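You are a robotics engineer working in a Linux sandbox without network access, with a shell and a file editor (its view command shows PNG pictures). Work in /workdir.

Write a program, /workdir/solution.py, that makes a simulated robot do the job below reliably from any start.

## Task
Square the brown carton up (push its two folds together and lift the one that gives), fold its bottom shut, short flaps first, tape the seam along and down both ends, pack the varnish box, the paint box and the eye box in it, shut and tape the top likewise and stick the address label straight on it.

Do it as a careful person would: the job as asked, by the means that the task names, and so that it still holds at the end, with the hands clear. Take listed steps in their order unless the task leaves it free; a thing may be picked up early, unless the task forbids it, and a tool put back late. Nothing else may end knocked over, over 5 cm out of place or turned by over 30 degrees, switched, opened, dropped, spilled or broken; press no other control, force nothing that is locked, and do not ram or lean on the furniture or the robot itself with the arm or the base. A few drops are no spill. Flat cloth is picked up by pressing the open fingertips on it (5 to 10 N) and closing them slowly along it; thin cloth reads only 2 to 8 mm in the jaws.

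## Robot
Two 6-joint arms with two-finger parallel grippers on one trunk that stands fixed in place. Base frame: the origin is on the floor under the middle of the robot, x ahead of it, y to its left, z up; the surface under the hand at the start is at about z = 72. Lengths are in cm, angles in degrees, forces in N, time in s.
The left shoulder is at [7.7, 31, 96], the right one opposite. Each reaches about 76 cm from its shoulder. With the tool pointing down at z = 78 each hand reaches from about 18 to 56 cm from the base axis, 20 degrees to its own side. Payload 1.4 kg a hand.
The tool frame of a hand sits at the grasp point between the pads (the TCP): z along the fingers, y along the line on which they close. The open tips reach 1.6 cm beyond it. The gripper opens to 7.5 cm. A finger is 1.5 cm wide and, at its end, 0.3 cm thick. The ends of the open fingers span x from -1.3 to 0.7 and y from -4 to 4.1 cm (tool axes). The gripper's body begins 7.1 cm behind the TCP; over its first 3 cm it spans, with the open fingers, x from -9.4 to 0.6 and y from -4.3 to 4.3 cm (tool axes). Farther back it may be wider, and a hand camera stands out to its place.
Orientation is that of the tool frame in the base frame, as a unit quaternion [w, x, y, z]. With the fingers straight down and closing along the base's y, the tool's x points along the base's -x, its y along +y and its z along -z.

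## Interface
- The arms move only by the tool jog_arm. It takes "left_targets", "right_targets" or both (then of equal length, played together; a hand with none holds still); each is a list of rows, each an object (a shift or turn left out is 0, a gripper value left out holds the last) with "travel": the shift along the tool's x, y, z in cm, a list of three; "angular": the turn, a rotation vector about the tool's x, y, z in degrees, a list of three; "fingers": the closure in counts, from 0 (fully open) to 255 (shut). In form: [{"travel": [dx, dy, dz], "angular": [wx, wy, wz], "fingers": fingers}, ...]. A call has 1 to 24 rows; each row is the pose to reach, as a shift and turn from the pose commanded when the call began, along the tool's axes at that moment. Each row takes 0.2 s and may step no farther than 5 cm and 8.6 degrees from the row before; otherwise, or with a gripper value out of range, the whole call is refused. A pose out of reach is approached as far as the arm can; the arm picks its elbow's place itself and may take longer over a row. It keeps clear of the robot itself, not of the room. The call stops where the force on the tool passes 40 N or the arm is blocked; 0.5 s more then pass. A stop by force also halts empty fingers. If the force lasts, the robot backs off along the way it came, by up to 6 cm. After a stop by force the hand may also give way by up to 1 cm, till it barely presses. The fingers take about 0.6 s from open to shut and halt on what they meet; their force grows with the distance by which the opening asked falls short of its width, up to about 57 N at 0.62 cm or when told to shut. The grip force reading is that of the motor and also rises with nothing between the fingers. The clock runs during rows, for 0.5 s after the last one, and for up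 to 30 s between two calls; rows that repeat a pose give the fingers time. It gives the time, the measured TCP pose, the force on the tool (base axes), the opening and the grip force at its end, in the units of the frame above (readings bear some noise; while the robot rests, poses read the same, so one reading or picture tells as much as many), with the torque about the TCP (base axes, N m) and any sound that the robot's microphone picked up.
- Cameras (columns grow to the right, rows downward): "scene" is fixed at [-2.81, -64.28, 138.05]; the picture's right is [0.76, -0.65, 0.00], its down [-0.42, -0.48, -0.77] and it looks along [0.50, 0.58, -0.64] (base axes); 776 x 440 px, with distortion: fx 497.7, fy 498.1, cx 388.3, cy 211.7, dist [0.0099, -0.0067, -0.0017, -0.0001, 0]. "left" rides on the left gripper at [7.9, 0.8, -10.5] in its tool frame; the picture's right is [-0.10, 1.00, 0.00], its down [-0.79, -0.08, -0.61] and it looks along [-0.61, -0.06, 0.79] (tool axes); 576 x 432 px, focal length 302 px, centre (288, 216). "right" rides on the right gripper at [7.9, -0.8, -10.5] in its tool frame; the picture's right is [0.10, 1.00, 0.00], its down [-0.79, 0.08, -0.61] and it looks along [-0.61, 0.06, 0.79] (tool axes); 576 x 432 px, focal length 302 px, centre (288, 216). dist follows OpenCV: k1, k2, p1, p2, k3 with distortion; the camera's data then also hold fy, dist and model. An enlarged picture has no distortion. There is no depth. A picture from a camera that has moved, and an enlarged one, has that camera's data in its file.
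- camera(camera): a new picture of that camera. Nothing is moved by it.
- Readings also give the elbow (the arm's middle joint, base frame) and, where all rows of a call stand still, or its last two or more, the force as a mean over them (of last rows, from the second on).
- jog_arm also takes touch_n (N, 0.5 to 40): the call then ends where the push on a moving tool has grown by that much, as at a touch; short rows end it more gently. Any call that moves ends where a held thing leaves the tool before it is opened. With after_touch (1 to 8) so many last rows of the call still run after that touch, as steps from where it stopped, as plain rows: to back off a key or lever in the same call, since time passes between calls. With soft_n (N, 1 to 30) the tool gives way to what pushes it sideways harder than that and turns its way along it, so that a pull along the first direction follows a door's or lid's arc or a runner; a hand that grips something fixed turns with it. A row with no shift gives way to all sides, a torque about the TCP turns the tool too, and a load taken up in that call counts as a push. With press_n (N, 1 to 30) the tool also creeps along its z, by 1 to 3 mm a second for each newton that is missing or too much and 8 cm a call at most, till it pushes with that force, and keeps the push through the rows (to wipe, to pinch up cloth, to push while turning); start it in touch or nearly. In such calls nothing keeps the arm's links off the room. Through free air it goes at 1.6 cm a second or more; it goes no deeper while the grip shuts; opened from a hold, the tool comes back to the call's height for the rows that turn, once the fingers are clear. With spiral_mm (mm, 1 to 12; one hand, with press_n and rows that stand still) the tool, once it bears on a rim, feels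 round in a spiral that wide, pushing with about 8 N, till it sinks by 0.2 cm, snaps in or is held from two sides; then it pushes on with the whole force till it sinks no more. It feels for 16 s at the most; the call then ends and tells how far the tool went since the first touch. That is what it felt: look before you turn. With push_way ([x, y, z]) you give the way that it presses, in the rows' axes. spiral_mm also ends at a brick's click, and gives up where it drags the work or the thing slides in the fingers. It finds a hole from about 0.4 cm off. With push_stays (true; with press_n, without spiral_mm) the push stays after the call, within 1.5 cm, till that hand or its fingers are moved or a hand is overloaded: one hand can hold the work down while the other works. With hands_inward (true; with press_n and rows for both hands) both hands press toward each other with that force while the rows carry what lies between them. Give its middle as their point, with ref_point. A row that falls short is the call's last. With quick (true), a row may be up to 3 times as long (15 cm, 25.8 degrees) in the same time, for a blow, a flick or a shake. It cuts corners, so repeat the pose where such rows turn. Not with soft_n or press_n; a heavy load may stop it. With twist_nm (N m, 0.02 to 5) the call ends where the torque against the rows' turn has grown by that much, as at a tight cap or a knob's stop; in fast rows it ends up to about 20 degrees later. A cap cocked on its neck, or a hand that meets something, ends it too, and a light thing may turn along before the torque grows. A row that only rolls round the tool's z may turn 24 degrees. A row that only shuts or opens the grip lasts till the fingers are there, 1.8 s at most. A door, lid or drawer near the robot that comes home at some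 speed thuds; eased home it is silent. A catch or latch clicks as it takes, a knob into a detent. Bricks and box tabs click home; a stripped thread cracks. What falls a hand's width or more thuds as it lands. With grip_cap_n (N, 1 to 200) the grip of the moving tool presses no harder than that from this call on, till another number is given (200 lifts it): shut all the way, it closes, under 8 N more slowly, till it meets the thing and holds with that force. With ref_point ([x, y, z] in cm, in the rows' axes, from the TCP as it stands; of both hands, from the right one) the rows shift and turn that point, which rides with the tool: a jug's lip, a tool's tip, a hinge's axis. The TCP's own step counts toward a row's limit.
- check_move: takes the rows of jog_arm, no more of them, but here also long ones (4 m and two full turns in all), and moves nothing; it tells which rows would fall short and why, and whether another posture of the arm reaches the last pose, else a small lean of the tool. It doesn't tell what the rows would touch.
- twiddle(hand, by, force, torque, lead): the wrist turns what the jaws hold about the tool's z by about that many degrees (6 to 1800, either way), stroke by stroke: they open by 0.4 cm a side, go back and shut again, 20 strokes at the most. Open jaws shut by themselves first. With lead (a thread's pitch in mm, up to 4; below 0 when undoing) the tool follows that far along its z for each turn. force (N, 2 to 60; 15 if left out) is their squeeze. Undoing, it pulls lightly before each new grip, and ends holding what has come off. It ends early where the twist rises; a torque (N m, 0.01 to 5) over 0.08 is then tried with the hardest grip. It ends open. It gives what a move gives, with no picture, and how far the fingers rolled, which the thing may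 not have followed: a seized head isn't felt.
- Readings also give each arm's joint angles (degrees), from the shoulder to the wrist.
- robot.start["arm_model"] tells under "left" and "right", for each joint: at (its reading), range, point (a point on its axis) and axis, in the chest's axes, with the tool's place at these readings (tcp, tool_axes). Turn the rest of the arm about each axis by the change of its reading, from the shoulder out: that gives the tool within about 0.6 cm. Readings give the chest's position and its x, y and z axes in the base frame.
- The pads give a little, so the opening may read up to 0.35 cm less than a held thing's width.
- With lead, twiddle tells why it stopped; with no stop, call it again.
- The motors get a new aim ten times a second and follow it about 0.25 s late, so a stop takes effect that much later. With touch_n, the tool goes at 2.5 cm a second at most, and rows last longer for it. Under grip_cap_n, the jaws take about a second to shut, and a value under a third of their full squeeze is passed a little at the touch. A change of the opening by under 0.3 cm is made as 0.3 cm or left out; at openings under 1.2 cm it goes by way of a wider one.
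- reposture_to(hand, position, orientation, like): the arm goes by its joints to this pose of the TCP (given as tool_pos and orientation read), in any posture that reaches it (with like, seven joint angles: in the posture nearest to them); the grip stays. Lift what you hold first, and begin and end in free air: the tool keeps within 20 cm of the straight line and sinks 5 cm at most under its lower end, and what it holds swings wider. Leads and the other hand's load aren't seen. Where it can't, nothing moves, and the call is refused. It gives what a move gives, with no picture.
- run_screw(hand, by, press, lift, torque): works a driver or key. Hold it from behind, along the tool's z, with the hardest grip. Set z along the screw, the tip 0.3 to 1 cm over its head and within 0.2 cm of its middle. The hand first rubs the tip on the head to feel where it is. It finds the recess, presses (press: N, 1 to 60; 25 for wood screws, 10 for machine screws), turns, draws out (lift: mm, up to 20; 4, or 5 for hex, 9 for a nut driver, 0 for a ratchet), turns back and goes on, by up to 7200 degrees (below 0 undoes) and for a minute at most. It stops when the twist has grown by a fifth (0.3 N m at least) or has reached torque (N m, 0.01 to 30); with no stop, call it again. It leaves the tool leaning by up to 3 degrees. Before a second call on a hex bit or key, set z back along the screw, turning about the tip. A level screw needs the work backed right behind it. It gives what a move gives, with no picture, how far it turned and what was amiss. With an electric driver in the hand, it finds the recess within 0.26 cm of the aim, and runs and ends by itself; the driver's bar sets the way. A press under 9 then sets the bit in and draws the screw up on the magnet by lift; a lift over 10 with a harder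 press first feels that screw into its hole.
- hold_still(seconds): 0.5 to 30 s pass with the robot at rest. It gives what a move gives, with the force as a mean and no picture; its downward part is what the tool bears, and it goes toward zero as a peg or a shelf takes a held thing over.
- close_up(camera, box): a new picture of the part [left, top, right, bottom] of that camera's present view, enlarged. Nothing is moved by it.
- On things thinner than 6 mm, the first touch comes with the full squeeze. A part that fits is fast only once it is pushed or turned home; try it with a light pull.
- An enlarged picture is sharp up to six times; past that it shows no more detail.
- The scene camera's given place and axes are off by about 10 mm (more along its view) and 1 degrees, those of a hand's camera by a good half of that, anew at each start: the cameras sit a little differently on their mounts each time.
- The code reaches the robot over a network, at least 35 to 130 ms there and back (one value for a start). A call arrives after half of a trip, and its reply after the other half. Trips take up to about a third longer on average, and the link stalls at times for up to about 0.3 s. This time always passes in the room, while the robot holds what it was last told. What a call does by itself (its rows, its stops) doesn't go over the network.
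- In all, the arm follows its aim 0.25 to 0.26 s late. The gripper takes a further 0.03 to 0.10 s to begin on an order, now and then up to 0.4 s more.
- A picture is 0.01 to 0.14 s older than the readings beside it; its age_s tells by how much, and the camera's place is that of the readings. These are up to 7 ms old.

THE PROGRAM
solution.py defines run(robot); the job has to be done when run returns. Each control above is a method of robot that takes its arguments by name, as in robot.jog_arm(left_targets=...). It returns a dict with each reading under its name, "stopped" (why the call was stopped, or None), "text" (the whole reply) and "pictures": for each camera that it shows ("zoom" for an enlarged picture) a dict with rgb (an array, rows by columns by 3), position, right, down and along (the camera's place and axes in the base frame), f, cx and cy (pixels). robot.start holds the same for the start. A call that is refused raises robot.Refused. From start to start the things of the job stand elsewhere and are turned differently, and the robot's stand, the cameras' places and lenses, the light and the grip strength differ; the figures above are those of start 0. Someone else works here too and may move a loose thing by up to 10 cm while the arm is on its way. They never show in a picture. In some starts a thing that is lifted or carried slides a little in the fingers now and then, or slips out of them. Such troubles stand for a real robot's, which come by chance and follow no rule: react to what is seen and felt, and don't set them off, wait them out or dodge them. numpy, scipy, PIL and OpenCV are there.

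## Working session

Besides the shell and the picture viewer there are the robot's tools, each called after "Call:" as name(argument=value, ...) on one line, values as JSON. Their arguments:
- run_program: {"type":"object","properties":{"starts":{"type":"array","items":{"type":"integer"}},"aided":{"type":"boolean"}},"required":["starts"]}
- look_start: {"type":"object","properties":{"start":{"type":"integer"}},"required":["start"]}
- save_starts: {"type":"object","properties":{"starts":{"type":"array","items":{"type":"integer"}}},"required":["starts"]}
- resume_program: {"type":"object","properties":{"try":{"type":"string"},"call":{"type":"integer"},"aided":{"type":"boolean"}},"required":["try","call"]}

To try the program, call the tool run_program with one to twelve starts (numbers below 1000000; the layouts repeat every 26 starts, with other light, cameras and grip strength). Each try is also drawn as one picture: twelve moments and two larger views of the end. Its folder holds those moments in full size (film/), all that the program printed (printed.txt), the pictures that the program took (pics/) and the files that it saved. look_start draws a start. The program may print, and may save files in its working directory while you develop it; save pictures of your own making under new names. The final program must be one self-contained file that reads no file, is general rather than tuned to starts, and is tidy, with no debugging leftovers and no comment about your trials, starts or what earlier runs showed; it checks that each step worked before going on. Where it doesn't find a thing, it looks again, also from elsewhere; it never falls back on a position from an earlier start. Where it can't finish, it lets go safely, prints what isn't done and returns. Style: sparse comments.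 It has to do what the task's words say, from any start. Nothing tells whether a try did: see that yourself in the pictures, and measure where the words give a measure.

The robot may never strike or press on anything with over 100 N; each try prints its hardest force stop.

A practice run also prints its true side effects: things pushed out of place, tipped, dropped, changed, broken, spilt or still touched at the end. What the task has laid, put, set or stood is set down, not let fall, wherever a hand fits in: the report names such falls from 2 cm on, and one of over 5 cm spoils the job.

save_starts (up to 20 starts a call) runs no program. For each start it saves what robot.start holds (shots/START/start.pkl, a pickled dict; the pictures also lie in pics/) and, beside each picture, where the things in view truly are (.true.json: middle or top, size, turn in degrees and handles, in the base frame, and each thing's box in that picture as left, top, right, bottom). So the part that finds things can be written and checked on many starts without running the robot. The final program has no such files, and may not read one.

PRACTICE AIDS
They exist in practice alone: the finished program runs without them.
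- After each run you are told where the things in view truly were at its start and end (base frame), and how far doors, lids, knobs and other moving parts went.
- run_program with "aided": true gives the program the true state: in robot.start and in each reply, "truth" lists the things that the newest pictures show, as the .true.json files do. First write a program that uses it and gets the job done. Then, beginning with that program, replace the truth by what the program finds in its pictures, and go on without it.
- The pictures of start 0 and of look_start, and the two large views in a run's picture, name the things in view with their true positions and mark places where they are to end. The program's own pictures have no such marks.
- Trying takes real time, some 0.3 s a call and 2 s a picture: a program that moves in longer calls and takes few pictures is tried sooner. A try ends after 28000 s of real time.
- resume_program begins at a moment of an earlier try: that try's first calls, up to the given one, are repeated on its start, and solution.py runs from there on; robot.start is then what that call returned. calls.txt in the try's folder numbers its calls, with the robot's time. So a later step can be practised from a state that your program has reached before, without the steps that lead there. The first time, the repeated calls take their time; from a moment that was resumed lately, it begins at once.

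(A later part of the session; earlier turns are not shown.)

```bash
cd /workdir && ls && ls runs | tail -30 && cat exp/cycle.py && cat exp/gun.py && cat exp/full.py
```

```text
cache
dev.py
exp
final_v1.py
final_v2.py
kin.py
lib.py
old
pics
runs
shots
solution.py
src
src_093
src_096
src_old
start0
tools
093_start173
093_start174
093_start178
093_start180
094_start182
094_start186
094_start188
094_start189
094_start190
094_start191
094_start192
094_start194
094_start196
094_start201
094_start202
094_start203
095_start186
095_start202
096_start205
096_start207
096_start209
096_start210
096_start211
096_start213
096_start221
096_start223
096_start224
096_start225
096_start230
096_start232
def spoil(rest):
    return lambda g: g.turn_gun(rest)
run = staged(Job, [('survey', stage(0)), ('a', spoil('roll')), ('b', spoil('back')), ('right', lambda g: g.right_gun()), ('c', spoil('blade')), ('right2', lambda g: g.right_gun()), ('gun', stage(8)), ('clear', stage(9))])
@patch(Thing)
def find_any_way_up(t, old, *a):
    G['forms'] = []
    ok = old(t, *a)
    tr = G.get('now', {}).get('red tape gun')
    print(G['n'], 'FORMS', *['%s %.0f (%.2f)' % (getattr(f, 'rest', f.width), np.prod(f.quality), f.quality[1]) for f in G['forms']],
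          '| at', ok and (apply(t.at, t.bounds[0][0][:3, 3]).round(1), round(heading(t.at[:3, 0]))), '| TRUE', tr and {k: tr[k] for k in ('centre', 'yaw', 'tilt') if k in tr})
    return ok

@patch(Mover)
def turn_gun(g, old, rest):
    print(G['n'], '> turn_gun', g.gun.rest, '->', rest)
    old(g, rest)

def _init(e, *a):
    Exception.__init__(e, *a)
    print('TROUBLE', G['n'], *a, [f.name for f in traceback.extract_stack() if f.name not in ('<lambda>', 'f', '_init', 'run', 'attempt', 'stage')][-5:])
Halt.__init__ = _init

@patch(Mover)
def release(g, old, hand, goal, *a):
    if g.carton: G['goal'] = inv(g.carton.at) @ goal
    old(g, hand, goal, *a)

@patch(Packer)
def note_if_packed(g, old, box):
    ok = old(g, box)
    if not DRY:
        t = G.get('now', {}).get(box.name)
        print('  inside', box.inside, t and (apply(inv(g.carton.at) @ G['gauge'], t['centre']).round(1), t['yaw'], t['tilt']))
    return ok

@patch(Taper)
def bare_spots(g, old):
    if DRY: return []
    bare = old(g)
    print(G['n'], 'bare', bare[:, 1:].tolist())
    return bare

if DRY:
    fit = lambda v, m, c, guess, *a, **k: (vec(*guess), 99, 1)
    Job.recover = lambda g: 1 / 0

def stage(k):
    def f(g):
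        trouble = g.attempt([*(s for _, s in g.steps()), g.let_go][k])
        if trouble: raise trouble
    return f
run = staged(Job, [(n, stage(k)) for k, n in enumerate('survey square stand seal1 turn pack seal2 label gun clear'.split())])

@patch(Taper)
def hold_shut(g, old):
    try:
        old(g)
    finally:
        print('  hold', apply(inv(g.carton.rim), g.left.tip).round(1), g.left.gap)

@patch(Taper)
def stroke(g, old):
    G['mem']['roll'] = []
    try:
        old(g)
    finally:
        if DRY:
            c = g.carton; g.carton = replace(c, x=c.x + 2.8, y=c.y - 3.2, yaw=c.yaw + 9)
        else:
            print('  roll', ' '.join('%.0f,%.0f:%.1f/%.1f/%.1f' % r[:5] for r in G['mem']['roll'] if max(map(abs, r[2:5])) > 1.4 and r[1] != -5.5), 'trim', np.round(G['mem']['roll'][-1][5:], 1))

if DRY:
    @patch(Folder)
    def fold(g, old, hand, name, end):
        old(g, hand, name, end)
        if name == 'far': g.carton = replace(g.carton, near=33, far=43)
    Carton.tape_shown = lambda c, v: np.ones(len(LANE))
```

```bash
cd /workdir && cat src/g_move.py
```

```text
# ----------------------------------------------------------- moving things

END = vec(-0.3, 0, 1.6)
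GENTLE = 0.4  # cm a row, where something hard may be met


def side_grips(tilt, way, place):
    """Grips across a thing's y, the camera toward its +x or -x and raised by the tilt."""
    return pose(place, axes(vec(way * sin(tilt), 0, -cos(tilt)), vec(way, 0, 0)))


def handle_grips(tilt, way, along):
    return side_grips(tilt, way, vec(along, -1.7, 2.5))


def tip_grips(hand, pitch, lean, roll):
    """Orientations in which the edge of the closed fingertips lies flat on an end wall."""
    return rot(Y, pitch - 90) @ rot(X, -SIDE[hand] * lean) @ DOWN @ rot(Z, roll)


TURN = 82  # the hands' share of a quarter turn; the table does the rest


def turn_keys(hand, pitch=24):
    """A hand's poses at the ends of the quarter turns, for each first pitch."""
    return np.stack([tip_at(vec(0, y * SIDE[hand], z), tip_grips(hand, pitch + more, 41, 0), END)
                     for z, more in ((7.85, 0), (12.6, TURN), (11.6, 0), (6.3, TURN)) for y in (11, 14.5)], -3)


class Mover(World):
    def go(self, hand, T, gap=None, pace=1.0):
        """Travel, while the other hand is idle."""
        if clearance(hand, inverse(hand, T)[0], 7.5, self.other(hand), load=self.arms[hand].load) < 5:
            self.park(OTHER[hand])
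        self.travel(hand, T, self.obstacles(), gap, pace)

    def still_there(self, hand, thing):
        """Check a thing's place from where the hand is. True if it lies about as expected."""
        expected, views = thing.at, [self.picture(hand), self.picture('scene')]
        if not thing.track(views) and not thing.find(views, self.ruled_out(thing)):
            self.search(thing)
            return False
        d, a = apart(expected, thing.at)
        return d < 2 and a < 12

    def awkward(self, hand, thing, frames, grips, grip_cost=0.0, but=()):
        """For each of these frames of a thing, the cost of taking it there by the easiest grip."""
        q, cost = strain(hand, shifted((frames[:, None] @ grips)[:, :, None], vec(0, 0, (0, 7))))
        near = cost < OUT_OF_REACH
        if near.any():
            cost[near] += crowding(clearance(hand, q[near], thing.opening, self.obstacles(thing, *but)).min(1), 2.5)
        return (cost + grip_cost).min(1)

    def pick(self, hand, thing, grips, cost, onward):
        """Lift a thing by the best of the grips, each of which has poses to reach later on. Gives its number."""
        arm, opening = self.arms[hand], thing.opening
        for _ in range(5):
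            poses = (thing.at @ grips)[:, None]
            paths = np.concatenate([shifted(poses @ pose(-5 * Z), 2.5 * Z), poses, shifted(poses, 6 * Z), onward], 1)
            i = self.choose(hand, paths, cost, opening, self.clutter(thing), self.carton.blocks() if self.carton else ())
            cost = cost + 2 * (np.abs(grips[:, 2, 2] - grips[i, 2, 2]) < 0.002)
            arm.empty()
            self.go(hand, paths[i, 0], opening)
            if not self.still_there(hand, thing):
                continue
            T = thing.at @ grips[i]
            self.line({hand: shifted(T @ pose(-2 * Z), 2.3 * Z)})
            self.line({hand: T}, step=GENTLE, rest=1)
            if arm.tip[2] < apply(T, TIP)[2] + 1:
                self.grip(hand, 0, 6, grip_cap_n=thing.squeeze)
                if abs(arm.gap - thing.width) < 0.7:
                    arm.take(thing, grips[i])
                    thing.at, thing.taken_from, thing.home = None, thing.at, thing.at if thing.home is None else thing.home
                    self.line({hand: shifted(T, 6 * Z)}, step=1.2)
                    return i
                self.grip(hand, opening)
            self.line({hand: shifted(T, 6 * Z)})
        thing.at, thing.taken_from = None, thing.at
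        raise Halt(f'the {thing.name} cannot be picked up')

    def release(self, hand, goal, rise=6.0):
        """Lower the held thing the last bit, let go and rise. A hand that has a finger under it draws back instead."""
        arm = self.arms[hand]
        thing, T = arm.held, goal @ arm.grip
        self.line({hand: T}, step=GENTLE)
        self.line({hand: T}, {hand: -(arm.weight + 2) * Z}, rest=2)
        T = shifted(T, max(arm.at[2, 3] - T[2, 3] - 0.3, 0) * Z)
        thing.at, under = flat(*goal[:2, 3], heading(goal[:3, 0]), goal[2, 3]), abs(T[2, 1]) > 0.6
        arm.empty()
        self.line({hand: T}, gaps={hand: thing.opening if under else thing.width + 1.4}, rest=2)
        if under:
            T = T @ pose(-5 * Z)
            self.line({hand: T}, step=0.8)
        self.line({hand: shifted(T, rise * Z)}, step=1.5)

    def put(self, hand, goal):
        self.go(hand, shifted(goal @ self.arms[hand].grip, 5 * Z), pace=0.7)
        self.release(hand, goal)

    def draw_out(self, hand, thing, grips, grip_cost):
        """Slide a thing that lies too far away, or too close to something, to where it can be taken."""
        moves = vec(*grid(np.arange(-10, 11, 2), np.arange(-10, 11, 2), [0]))
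        for _ in range(2):
            ends = shifted(thing.at, moves)
            gaps = np.array([thing.gaps(shifted(thing.at, t * moves), self.obstacles(thing)) for t in (0, 0.3, 0.65, 1)])
            cost = self.awkward(hand, thing, ends, grips, grip_cost) + norm(moves) / 3 + 30 * np.maximum(np.minimum(gaps[0], 1.5) - gaps.min(0), 0)
            cost += (norm(moves) > 0) * (5 + 2 * thing.weight + 5 * np.maximum(self.edge + 5 - ends[:, 0, 3], 0))
            if not moves[cost.argmin()].any():
                return
            thing.home = thing.at if thing.home is None else thing.home
            self.slide(thing, ends[cost.argmin()], {hand: thing.top}, 3.5 + thing.weight)

    def shift(self, hand, thing, grips, cost, goals, goal_cost):
        """Move a thing to the best of the goals."""
        self.draw_out(hand, thing, grips, cost)
        gaps = thing.gaps(goals, self.obstacles(thing))
        goal_cost = goal_cost + np.maximum(4.5 - gaps, 0) ** 2 + OUT_OF_REACH * (gaps < 1)
        i, j = grid(np.arange(len(grips)), np.argsort(goal_cost)[:500])
        onward = (goals[j] @ grips[i])[:, None]
        k = self.pick(hand, thing, grips[i], cost[i] + goal_cost[j], np.concatenate([shifted(onward, 5 * Z), onward], 1))
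        self.put(hand, goals[j[k]])

    def lift_off(self, hand):
        """Raise the fingertips from the card. If they have caught in it, they are twisted free."""
        arm = self.arms[hand]
        spot, R = apply(arm.aim, END), arm.aim[:3, :3]
        for twist in (0, 30, -30, 55, -55):
            on = tip_at(spot, R @ rot(Z, twist), END)
            if inverse(hand, np.array([on, shifted(on, 5 * Z)]))[1].min() > 0:
                self.line({hand: on}, {hand: -3 * Z}, rest=2 * bool(twist))
                self.line({hand: shifted(on, 5 * Z)}, step=1.2, rest=2)
                if arm.tip[2] > spot[2] + 3.2:
                    return
        raise Halt(f'the {hand} fingers are caught in the card')

    def slide(self, thing, goal, spots, press=4.0):
        """Slide a thing over the table under the fingertips. Each hand presses on one of its spots, the earlier the better."""
        frames, Rs, paths, avoid = np.array([thing.at, goal]), leanings(np.arange(0, 41, 10)), {}, self.obstacles(thing)
        for h, points in spots.items():
            i, j = grid(np.arange(len(Rs)), np.arange(len(points)))
            down = frames @ tip_at(points[j], Rs[i], END)[:, None]
            options = np.concatenate([shifted(down[:, :1], 5 * Z), down, shifted(down[:, 1:], 5 * Z)], 1)
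            paths[h] = options[self.choose(h, options, norm(Rs[i, :, 2] - unit(vec(0.3, -0.3 * SIDE[h], -1))) * 5 + np.abs(Rs[i, 1, 0]) + j, 0, avoid)]
            self.arms[h].point, avoid = END, avoid + swept(h, paths[h][1:3])
        at = lambda k: {h: path[k] for h, path in paths.items()}
        self.bring(at(0), dict.fromkeys(paths, 0))
        self.line(at(1), dict.fromkeys(paths, -press * Z), step=GENTLE, rest=1)
        pull = {h: -press * Z + press / 2 * unit(apply(p[2], END) - apply(p[1], END) - 0.1 * Z) for h, p in paths.items()}
        for _ in range(3):
            self.line(at(2), pull, step=1, rest=1)
            pull = {h: pull[h] + 2 * (apply(paths[h][2], END) - self.arms[h].tip) * (1, 1, 0) for h in paths}
        self.line(at(2), dict.fromkeys(paths, -2 * Z))
        self.line(at(3), step=1.5)
        thing.at = goal

    def box_places(self):
        goals = flat(*grid(np.arange(self.edge + 5, 60, 2), np.arange(-4, self.side + 7, 2), np.arange(0, 360, 30)))
        return goals, np.maximum(goals[:, 1, 3] + 4 - self.side, 0) / 4

    def shift_box(self, box, goals, goal_cost):
        tilt, way, along = grid(np.arange(-40, 31, 10), (-1, 1), np.linspace(-1, 1, 3) * (box.high[0] - 2))
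        self.shift('left', box, side_grips(tilt, way, vec(along, 0, box.grip_height)), (tilt / 25) ** 2 + (along / 1.5) ** 2, goals, goal_cost)

    def clear(self, zone, *but):
        """Set the boxes that lie in the zone aside. Gives how many were moved."""
        for moved in range(6):
            blocking = [b for b in self.boxes if b.at is not None and b not in but and b.gaps(b.at[None], zone)[0] < 0]
            if not blocking:
                return moved
            box = max(blocking, key=lambda b: b.gaps(b.at[None], self.obstacles(b))[0])
            goals, cost = self.box_places()
            d, a = apart(goals, box.at)
            self.shift_box(box, goals, cost + (d / 15) ** 2 + (a / 120) ** 2 + OUT_OF_REACH * (box.gaps(goals, zone) < 1.5))
        raise Halt('the boxes stay in the way')

    def shift_gun(self, goals, goal_cost):
        tilt, way, along = grid(np.arange(-30, 31, 10), (-1, 1), (-9, -7))
        usable = (way > 0) | (tilt < 5)
        self.shift('right', self.gun, handle_grips(tilt, way, along)[usable], ((tilt / 30) ** 2 + (along / 7) ** 2)[usable], goals, goal_cost)

    def turn_gun(self, rest):
        """Give the gun most of a quarter turn about its length, onto this side."""
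        gun, (roll, pitch) = self.gun, GUN_RESTS[rest]
        now = GUN_RESTS[gun.rest]
        tilt, way, along = grid(np.arange(-30, 31, 10), (-1, 1), (-7.5, -6))
        grips = pose(vec(along, -1.7, 2.85), rot(X, -now[0])) @ side_grips(tilt, way, -0.2 * Z)
        balls = beads(finger_rods(gun.opening) + BODY_RODS)
        usable = distance(apply(grips[:, None], balls[:, :3]), balls[:, 3], [block(*b) for b in GUN_BOUNDS[1:]]) > 0.3
        grips, cost = resting(*now) @ grips[usable], ((tilt / 30) ** 2)[usable]
        x, y, yaw, short = grid(np.arange(self.edge + 12, 58, 4), np.arange(-60, -39, 4), np.arange(0, 360, 15), (3, 9) if pitch else (14, 24))
        goals = flat(x, y, yaw) @ resting(roll - np.sign(wrap(roll - now[0])) * short, pitch) @ inv(resting(*now))
        room = make_gun().gaps(flat(x, y, yaw), self.ruled_out(gun))
        reach = strain('right', (goals[:, None] @ grips)[:, :, None] @ pose(vec(0, 0, (0, -5))))[1].min(1)
        self.shift('right', gun, grips, cost, goals, reach + np.maximum(5 - room, 0) ** 2 + short / 8 + (norm(vec(x - 44, y + 52)) / 10) ** 2)
        if not self.examine(gun):
            self.search(gun)

    def right_gun(self):
        """Lay a gun that has fallen on its back or its edge on its plate again."""
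        for _ in range(6):
            if self.gun.rest == 'plate':
                return
            self.turn_gun('roll' if self.gun.rest == 'back' else 'plate')
        raise Halt('the tape gun does not stay on its plate')

    def ready_gun(self, zone=()):
        """Lay the gun out of the zone, where it can be taken with the grip for taping, if it does not lie so."""
        self.right_gun()
        gun = self.gun
        strained = lambda frames, zone: self.awkward('right', gun, frames, handle_grips(vec(20, 25), 1, -7)) + 9 * np.maximum(2 - gun.gaps(frames, zone), 0)
        for turn in range(3):
            if strained(gun.at[None], () if turn else zone)[0] < 5:
                return
            goals = flat(*grid(np.arange(self.edge + 12, 56, 2), np.arange(-62, -43, 2), np.arange(0, 91, 6)))
            d, a = apart(goals, gun.at)
            stretch = norm((apply(goals, vec(-7, -1.7, 0)) - SHOULDER['right'])[:, :2])
            self.shift_gun(goals, (d / 12) ** 2 + (a / 40) ** 2 + (np.maximum(stretch - 42, 0) / 2) ** 2 + 4 * strained(goals, zone))

    def station(self, x, y, yaw, cost, depth, keys, load=()):
        """The cheapest of these places where the carton, so deep, has room and the hands reach the key poses."""
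        frames, fixed = flat(x, y, yaw), self.clutter(self.flat, *self.boxes)
        gaps = Thing('space', (-depth / 2, -11, 0), (depth / 2, 11, 8)).gaps(frames, fixed)
        cost = cost + np.maximum(5.5 - gaps, 0) ** 2 + OUT_OF_REACH * (gaps < 1)
        i = best_path({h: frames[:, None] @ poses for h, poses in keys.items()}, cost, 0, fixed, load=load, margin=1.5)[0]
        return dict(x=x[i], y=y[i], yaw=yaw[i])

    def carry(self, goal, bias=0.0):
        """Move the carton between two fingertips. Between lying and standing, its near side is turned up. A bias skews it to the left."""
        start = self.carton
        turn = TURN * (start.lying != goal.lying)
        t = np.linspace(0, 1, 2 + int(max(turn / 2.5, abs(goal.yaw - start.yaw) / 3, norm(vec(goal.x - start.x, goal.y - start.y)) / 1.5)))
        outline = apply(inv(start.middle), start.outline)
        tilts = spin(Y, turn * t - 90 * start.lying)
        heights = 1.15 + turn / 60 - apply(tilts[:, None], outline)[..., 2].min(1)
        frames = flat(*np.linspace((start.x, start.y, start.yaw), (goal.x, goal.y, goal.yaw), len(t)).T, TABLE + heights) @ tilts
        frames = np.concatenate([[start.middle], frames, [pose(goal.middle[:3, 3] - 0.2 * Z, frames[-1, :3, :3])]])
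        balance = (start.lower - start.near) / 90 if turn else 1.8
        points = {h: apply(inv(start.middle) @ start.hinge(h), vec(-0.4, -bias, balance - 4.7)) for h in HANDS}
        grips = {}
        for h in HANDS:
            pitch, lean, roll = grid(np.arange(0, 120, 2), np.arange(29 if min(start.left, start.right) < 45 else 17, 56, 6), (0, 180))
            local = tip_at(points[h], start.middle[:3, :3].T @ start.at[:3, :3] @ tip_grips(h, pitch, lean, roll), END)[:, None]
            keys = frames[np.linspace(0, len(frames) - 1, 6).astype(int)]
            paths = np.concatenate([keys @ local, keys[[0, -1]] @ shifted(local, 3.5 * SIDE[h] * Y)], 1)
            self.arms[h].point = END
            grips[h] = local[self.choose(h, paths, ((lean - 41) / 6) ** 2, 0, self.clutter(), margin=1.5), 0]
        at = lambda M, out=0.0: {h: M @ shifted(grips[h], out * SIDE[h] * Y) for h in HANDS}
        squeeze = lambda M, lift: {h: 7 * M[:3, :3] @ unit(points[OTHER[h]] - points[h]) + lift * Z for h in HANDS}
        self.bring(at(frames[0], 3.5), dict(left=0, right=0))
        self.glance()
        self.line(at(frames[0]), step=1)
        self.line(at(frames[0]), squeeze(frames[0], 0), rest=1)
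        if self.follow({h: [(at(M)[h], squeeze(M, 0.6)[h]) for M in frames[1:-1]] for h in HANDS}):
            self.line(at(frames[-1]), squeeze(frames[-1], -0.8), step=0.8, rest=2)
        self.line(at(frames[-1]), rest=1)
        self.line(at(frames[-1], 3.5), step=1.2)
        self.carton = goal
```

```bash
cd /workdir && cat src/f_world.py && cat src/l_job.py
```

```text
# --------------------------------------------------------------- the world

# Joint angles from which a hand's camera looks over the table with the arm well above it.
SURVEY = [(55, -50, 150, 44, 114, 81), (20, -45, 125, 45, 76, 99), (-1, 30, 70, 70, 36, 89), (-12, 42, 45, 79, 45, 94), (17, 33, 47, 73, 111, -83),
          (20, 9, 80, 76, 91, -87), (36, 1, 142, -13, 129, -65), (-18, -6, 136, 12, 31, -58), (-33, -11, 140, 30, 38, -55), (10, -15, 110, 60, 90, 10),
          (-25, -10, 105, 65, 90, -10)]
REST = vec(-35, -25, 110, 70, 90, 0)
UNSEEN = [block(pose(vec(60, 0, 76)), (100, 200, 14)), block(pose(vec(80, 0, 86)), (60, 200, 28)), block(pose(vec(80, 0, 80)), (72, 200, 20))]
GAZE = pose(vec(7.9, 0, -10.5), rot(Y, -17))


class World(Rig):
    """The robot with what it knows of the table."""

    def __init__(self, robot):
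        super().__init__(robot)
        self.things, self.carton = things(), None
        self.surveyed = self.sealed = False
        self.gun, self.feeder, self.flat = (self.things[n] for n in ('tape gun', 'label feeder', 'flat carton'))
        self.boxes = [self.things[n] for n in BOXES]
        self.overhead = vec(*robot.start['pictures']['scene']['position'])

    def shot(self, camera):
        return View(camera, self.call('camera', camera=camera)['pictures'][camera], self.arms)

    def picture(self, camera, screened=True):
        view = self.shot(camera).place(self.mounts, [t.outline for t in (self.carton, self.feeder) if screened and t and t.at is not None])
        view.grey = self.greys[camera]
        return view

    def clutter(self, *but):
        """Everything on the table except the opened carton, and what lies on the next table."""
        return [b for t in self.things.values() if t.at is not None and t not in but for b in t.blocks()] + [block(flat(50, self.side + 44, 0), (100, 60, 10))]

    def obstacles(self, *but):
        return self.clutter(*but) + (self.carton.blocks() if self.carton else [])

    def ruled_out(self, thing):
        return self.obstacles(thing) + [block(pose(vec(self.edge - 50, 0, TABLE)), (98, 300, 60))]

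    def park(self, hand):
        self.travel(hand, forward(hand, REST), self.obstacles())

    def bring(self, goals, gaps):
        """The hands to their poses, in an order in which neither is in the other's way."""
        room = {h: clearance(h, inverse(h, T)[0], gaps[h], self.other(h)) for h, T in goals.items()}
        order = sorted(goals, key=room.get, reverse=True)
        if room[order[0]] < 2:
            self.park(OTHER[order[0]])
        for h in order:
            self.travel(h, goals[h], self.obstacles(), gaps[h])

    def survey(self):
        """Calibrate the arms by the cameras and find the things of the job."""
        views = []
        self.travel('left', forward('left', REST), UNSEEN)
        for h in ('right', 'left'):
            for q in SURVEY:
                self.travel(h, forward(h, vec(*q)), UNSEEN)
                views.append(self.shot(h))
            self.travel(h, forward(h, REST), UNSEEN)
        views.append(self.shot('scene'))
        own = {c: [v for v in views if v.camera == c] for c in (*HANDS, 'scene')}
        self.mounts = dict({h: (own[h][0].mount, pose()) for h in HANDS}, scene=(None, pose()))
        points = calibrate([v.place(self.mounts) for v in views], self.mounts)
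        self.greys = {c: table_grey([v.place(self.mounts) for v in own[c]]) for c in own}
        for v in views:
            v.grey = self.greys[v.camera]
        self.edge, self.side = table_edges(views)
        high = points[(np.abs(points - vec(72, -15, 90.5)) < (28, 45, 9.5)).all(1)]
        for name, thing in self.things.items():
            spot = np.median(high, 0) if name == 'leaflet' and len(high) > 5 else None
            if not thing.find(views, self.ruled_out(thing), 0.6, spot):
                self.search(thing, 0.6)
        level = levelling(np.array([t.at[:3, 3] for n, t in self.things.items() if n != 'leaflet']))
        ERRORS.update({h: (level @ base, zero) for h, (base, zero) in ERRORS.items()})
        self.mounts['scene'] = None, inv(views[-1].reported) @ level @ views[-1].pose
        for thing in self.things.values():
            T = level @ thing.at
            thing.at = flat(*T[:2, 3], heading(T[:3, 0]))
        self.surveyed = True

    def gaze(self, hand, target, avoid, height=60, away=38, side=None):
        """A pose from which the hand's camera sees the target past the fingers."""
        way, rise, roll, far = grid(np.arange(0, 360, 20), np.arange(15, 90, 10), np.arange(0, 360, 30), (away, away + 5))
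        out = rot(Z, way) @ rot(Y, -rise) @ X
        poses = pose(target + far[:, None] * out, axes(-out, -Z + 0 * out) @ rot(Z, roll)) @ inv(GAZE)
        q = inverse(hand, poses)[0]
        off = wrap(way - heading(SHOULDER[hand] - target)) / 30 if side is None else wrap(way - side) / 12
        cost = ((rise - height) / 12) ** 2 + (off * cos(rise)) ** 2 + (q[:, 5] / 50) ** 2
        return poses[self.choose(hand, poses[:, None], cost + joint_steps(self.arms[hand].q, q) / 20, 7.5, avoid, margin=5)]

    def search(self, thing, lift=0.0):
        """Look for a thing from more and more places."""
        views, thing.at = [self.picture('scene')], None
        for x, y in ((42, 14), (42, -48), (42, -16), (50, 28), (52, -2), (30, 22), (30, -5), (52, -58)):
            hand = HANDS[y < -10]
            self.park(OTHER[hand])
            self.travel(hand, self.gaze(hand, vec(x, y, TABLE), self.obstacles() + UNSEEN[:1], 70), self.obstacles())
            views.append(self.picture(hand))
            if thing.find_any_way_up(views, self.ruled_out(thing), lift) and (thing.taken_from is None or self.examine(thing)):
                return
        raise Halt(f'the {thing.name} is not to be found')

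    def examine(self, thing):
        """See from close by, from above and at a slant, how a thing lies. True if it was found."""
        place, views = thing.at[:3, 3], []
        hand = HANDS[int(place[1] < -10)]
        self.park(OTHER[hand])
        for height in (85, 45):
            self.travel(hand, self.gaze(hand, place, self.obstacles(), height, 32), self.obstacles(), 7.5)
            views.append(self.picture(hand))
        thing.at = None
        return thing.find_any_way_up(views + [self.picture('scene')], self.ruled_out(thing), 0)

    def views_of(self, target):
        """Pictures of a place by all three cameras."""
        sight = lambda eye, radius: [rod_block(eye + unit(target - eye) * 6, target, radius)]
        avoid = self.obstacles() + sight(self.overhead, 4)
        right = self.gaze('right', target, avoid, 78)
        left = self.gaze('left', target, avoid + swept('right', [right], 7.5) + sight(apply(right, GAZE[:3, 3]), 5), 50)
        self.bring(dict(left=left, right=right), dict(left=0, right=0))
        return [self.picture(c) for c in (*HANDS, 'scene')]

    def look(self, *flaps, rivals=()):
        """Measure the carton, with those of its flaps that may have moved. It may also stand as one of the rivals."""
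        for reach in (1, 2, 3.5):
            if reach != 2:
                views = self.views_of(self.carton.middle[:3, 3] + 4 * Z)
            place = dict(x=1.5 * reach, y=1.5 * reach, yaw=5 * reach)
            guesses = [self.carton, *rivals]
            if self.carton == self.carton.closed:
                carton, like, area = self.carton.fitted(views, place)
                guesses = [replace(carton, near=45, far=45)] * bool(flaps and not self.sealed and np.sum(carton.tape_shown(views)[4:-4] > TAPED) < 5)
            if guesses:
                spreads = dict(place, **dict.fromkeys(flaps, 22), **dict(skew=6 * reach) if not self.carton.lower else {})
                carton, like, area = max((c.fitted(views, spreads) for c in guesses), key=lambda found: found[1] * found[2])
            if like > (0.3 if carton == carton.closed else 0.5) and area > 150:
                moved = apart(carton.at, self.carton.at)[0]
                if moved < 2.5 * reach or reach > 3:
                    self.carton = carton
                    return carton
                self.carton = replace(self.carton, x=carton.x, y=carton.y, yaw=carton.yaw) if carton.lying == self.carton.lying else carton
        raise Halt('the carton is not where it should be')

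    def glance(self, views=None):
        """Make sure, with the cameras where they are, that the carton has not been moved. Gives its frame as they see it."""
        carton, like, area = self.carton.fitted(views or [self.picture(c) for c in (*HANDS, 'scene')], dict(x=2, y=2, yaw=4))
        if area < 150:
            return self.carton.at
        if like < 0.25 or norm(vec(*apart(self.carton.at, carton.at)) / (2, 8)) > 1:
            raise Halt('the carton has been moved')
        return carton.at


# ----------------------------------------------------------------- the job

class Job(Labeller):
    def withdraw(self, hand):
        """Take a hand a little way out of whatever it is doing, in the direction with the most room."""
        arm = self.arms[hand]
        ways = vec(*grid((-1, 0, 1), (-1, 0, 1), (0.3, 1, 2.5)))
        q, room = inverse(hand, shifted(arm.at, unit(ways)[:, None] * vec(1.5, 3.5, 6, 9)[:, None]))
        free = np.minimum(clearance(hand, q, arm.gap, self.obstacles() + self.other(hand), load=arm.load), 4).sum(1)
        best = np.argmax(free + unit(ways)[:, 2] - 99 * (room.min(1) < 0))
        self.line({hand: arm.at})
        if room[best].min() >= 0:
            self.line({hand: forward(hand, q[best, -1])}, step=1.5)
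        self.resync(hand)

    def let_go(self):
        """Put down what the hands hold, and take them clear."""
        for h in HANDS:
            self.withdraw(h)
        for h, arm in self.arms.items():
            if arm.held:
                self.put(h, arm.held.taken_from)
            self.park(h)

    def recover(self):
        self.let_go()
        if self.carton:
            self.look(*HINGES)
        for thing in self.things.values():
            if self.surveyed and thing.at is None and thing.inside is None and not (thing is self.flat and self.carton):
                self.seek(thing)

    def attempt(self, step):
        """Do a step, and after any trouble take stock and do the rest of it. Gives the trouble that stayed, if any."""
        trouble = None
        for _ in range(6):
            try:
                if trouble:
                    print(f'Taking stock, because {trouble}.')
                    self.recover()
                step()
                return None
            except Exception as why:
                if not isinstance(why, Halt): raise  # dev
                trouble = why
        return trouble

    def steps(self):
        return [('find the things', self.survey), ('square the carton up', self.square_up), ('stand it bottom up', self.stand_square),
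                ('shut and tape the bottom', self.seal), ('turn it over', self.turn_over), ('pack the boxes', self.pack),
                ('shut and tape the top', self.seal), ('stick the label on', self.label), ('put the tape gun back', self.return_gun)]


def run(robot):
    job = Job(robot)
    steps = job.steps()
    for k, (_, step) in enumerate(steps):
        trouble = job.attempt(step)
        if trouble:
            print(f'Not done, because {trouble}:', '; '.join(name for name, _ in steps[k:]))
            break
    trouble = job.attempt(job.let_go)
    if trouble:
        print(f'The hands are not clear, because {trouble}.')
```

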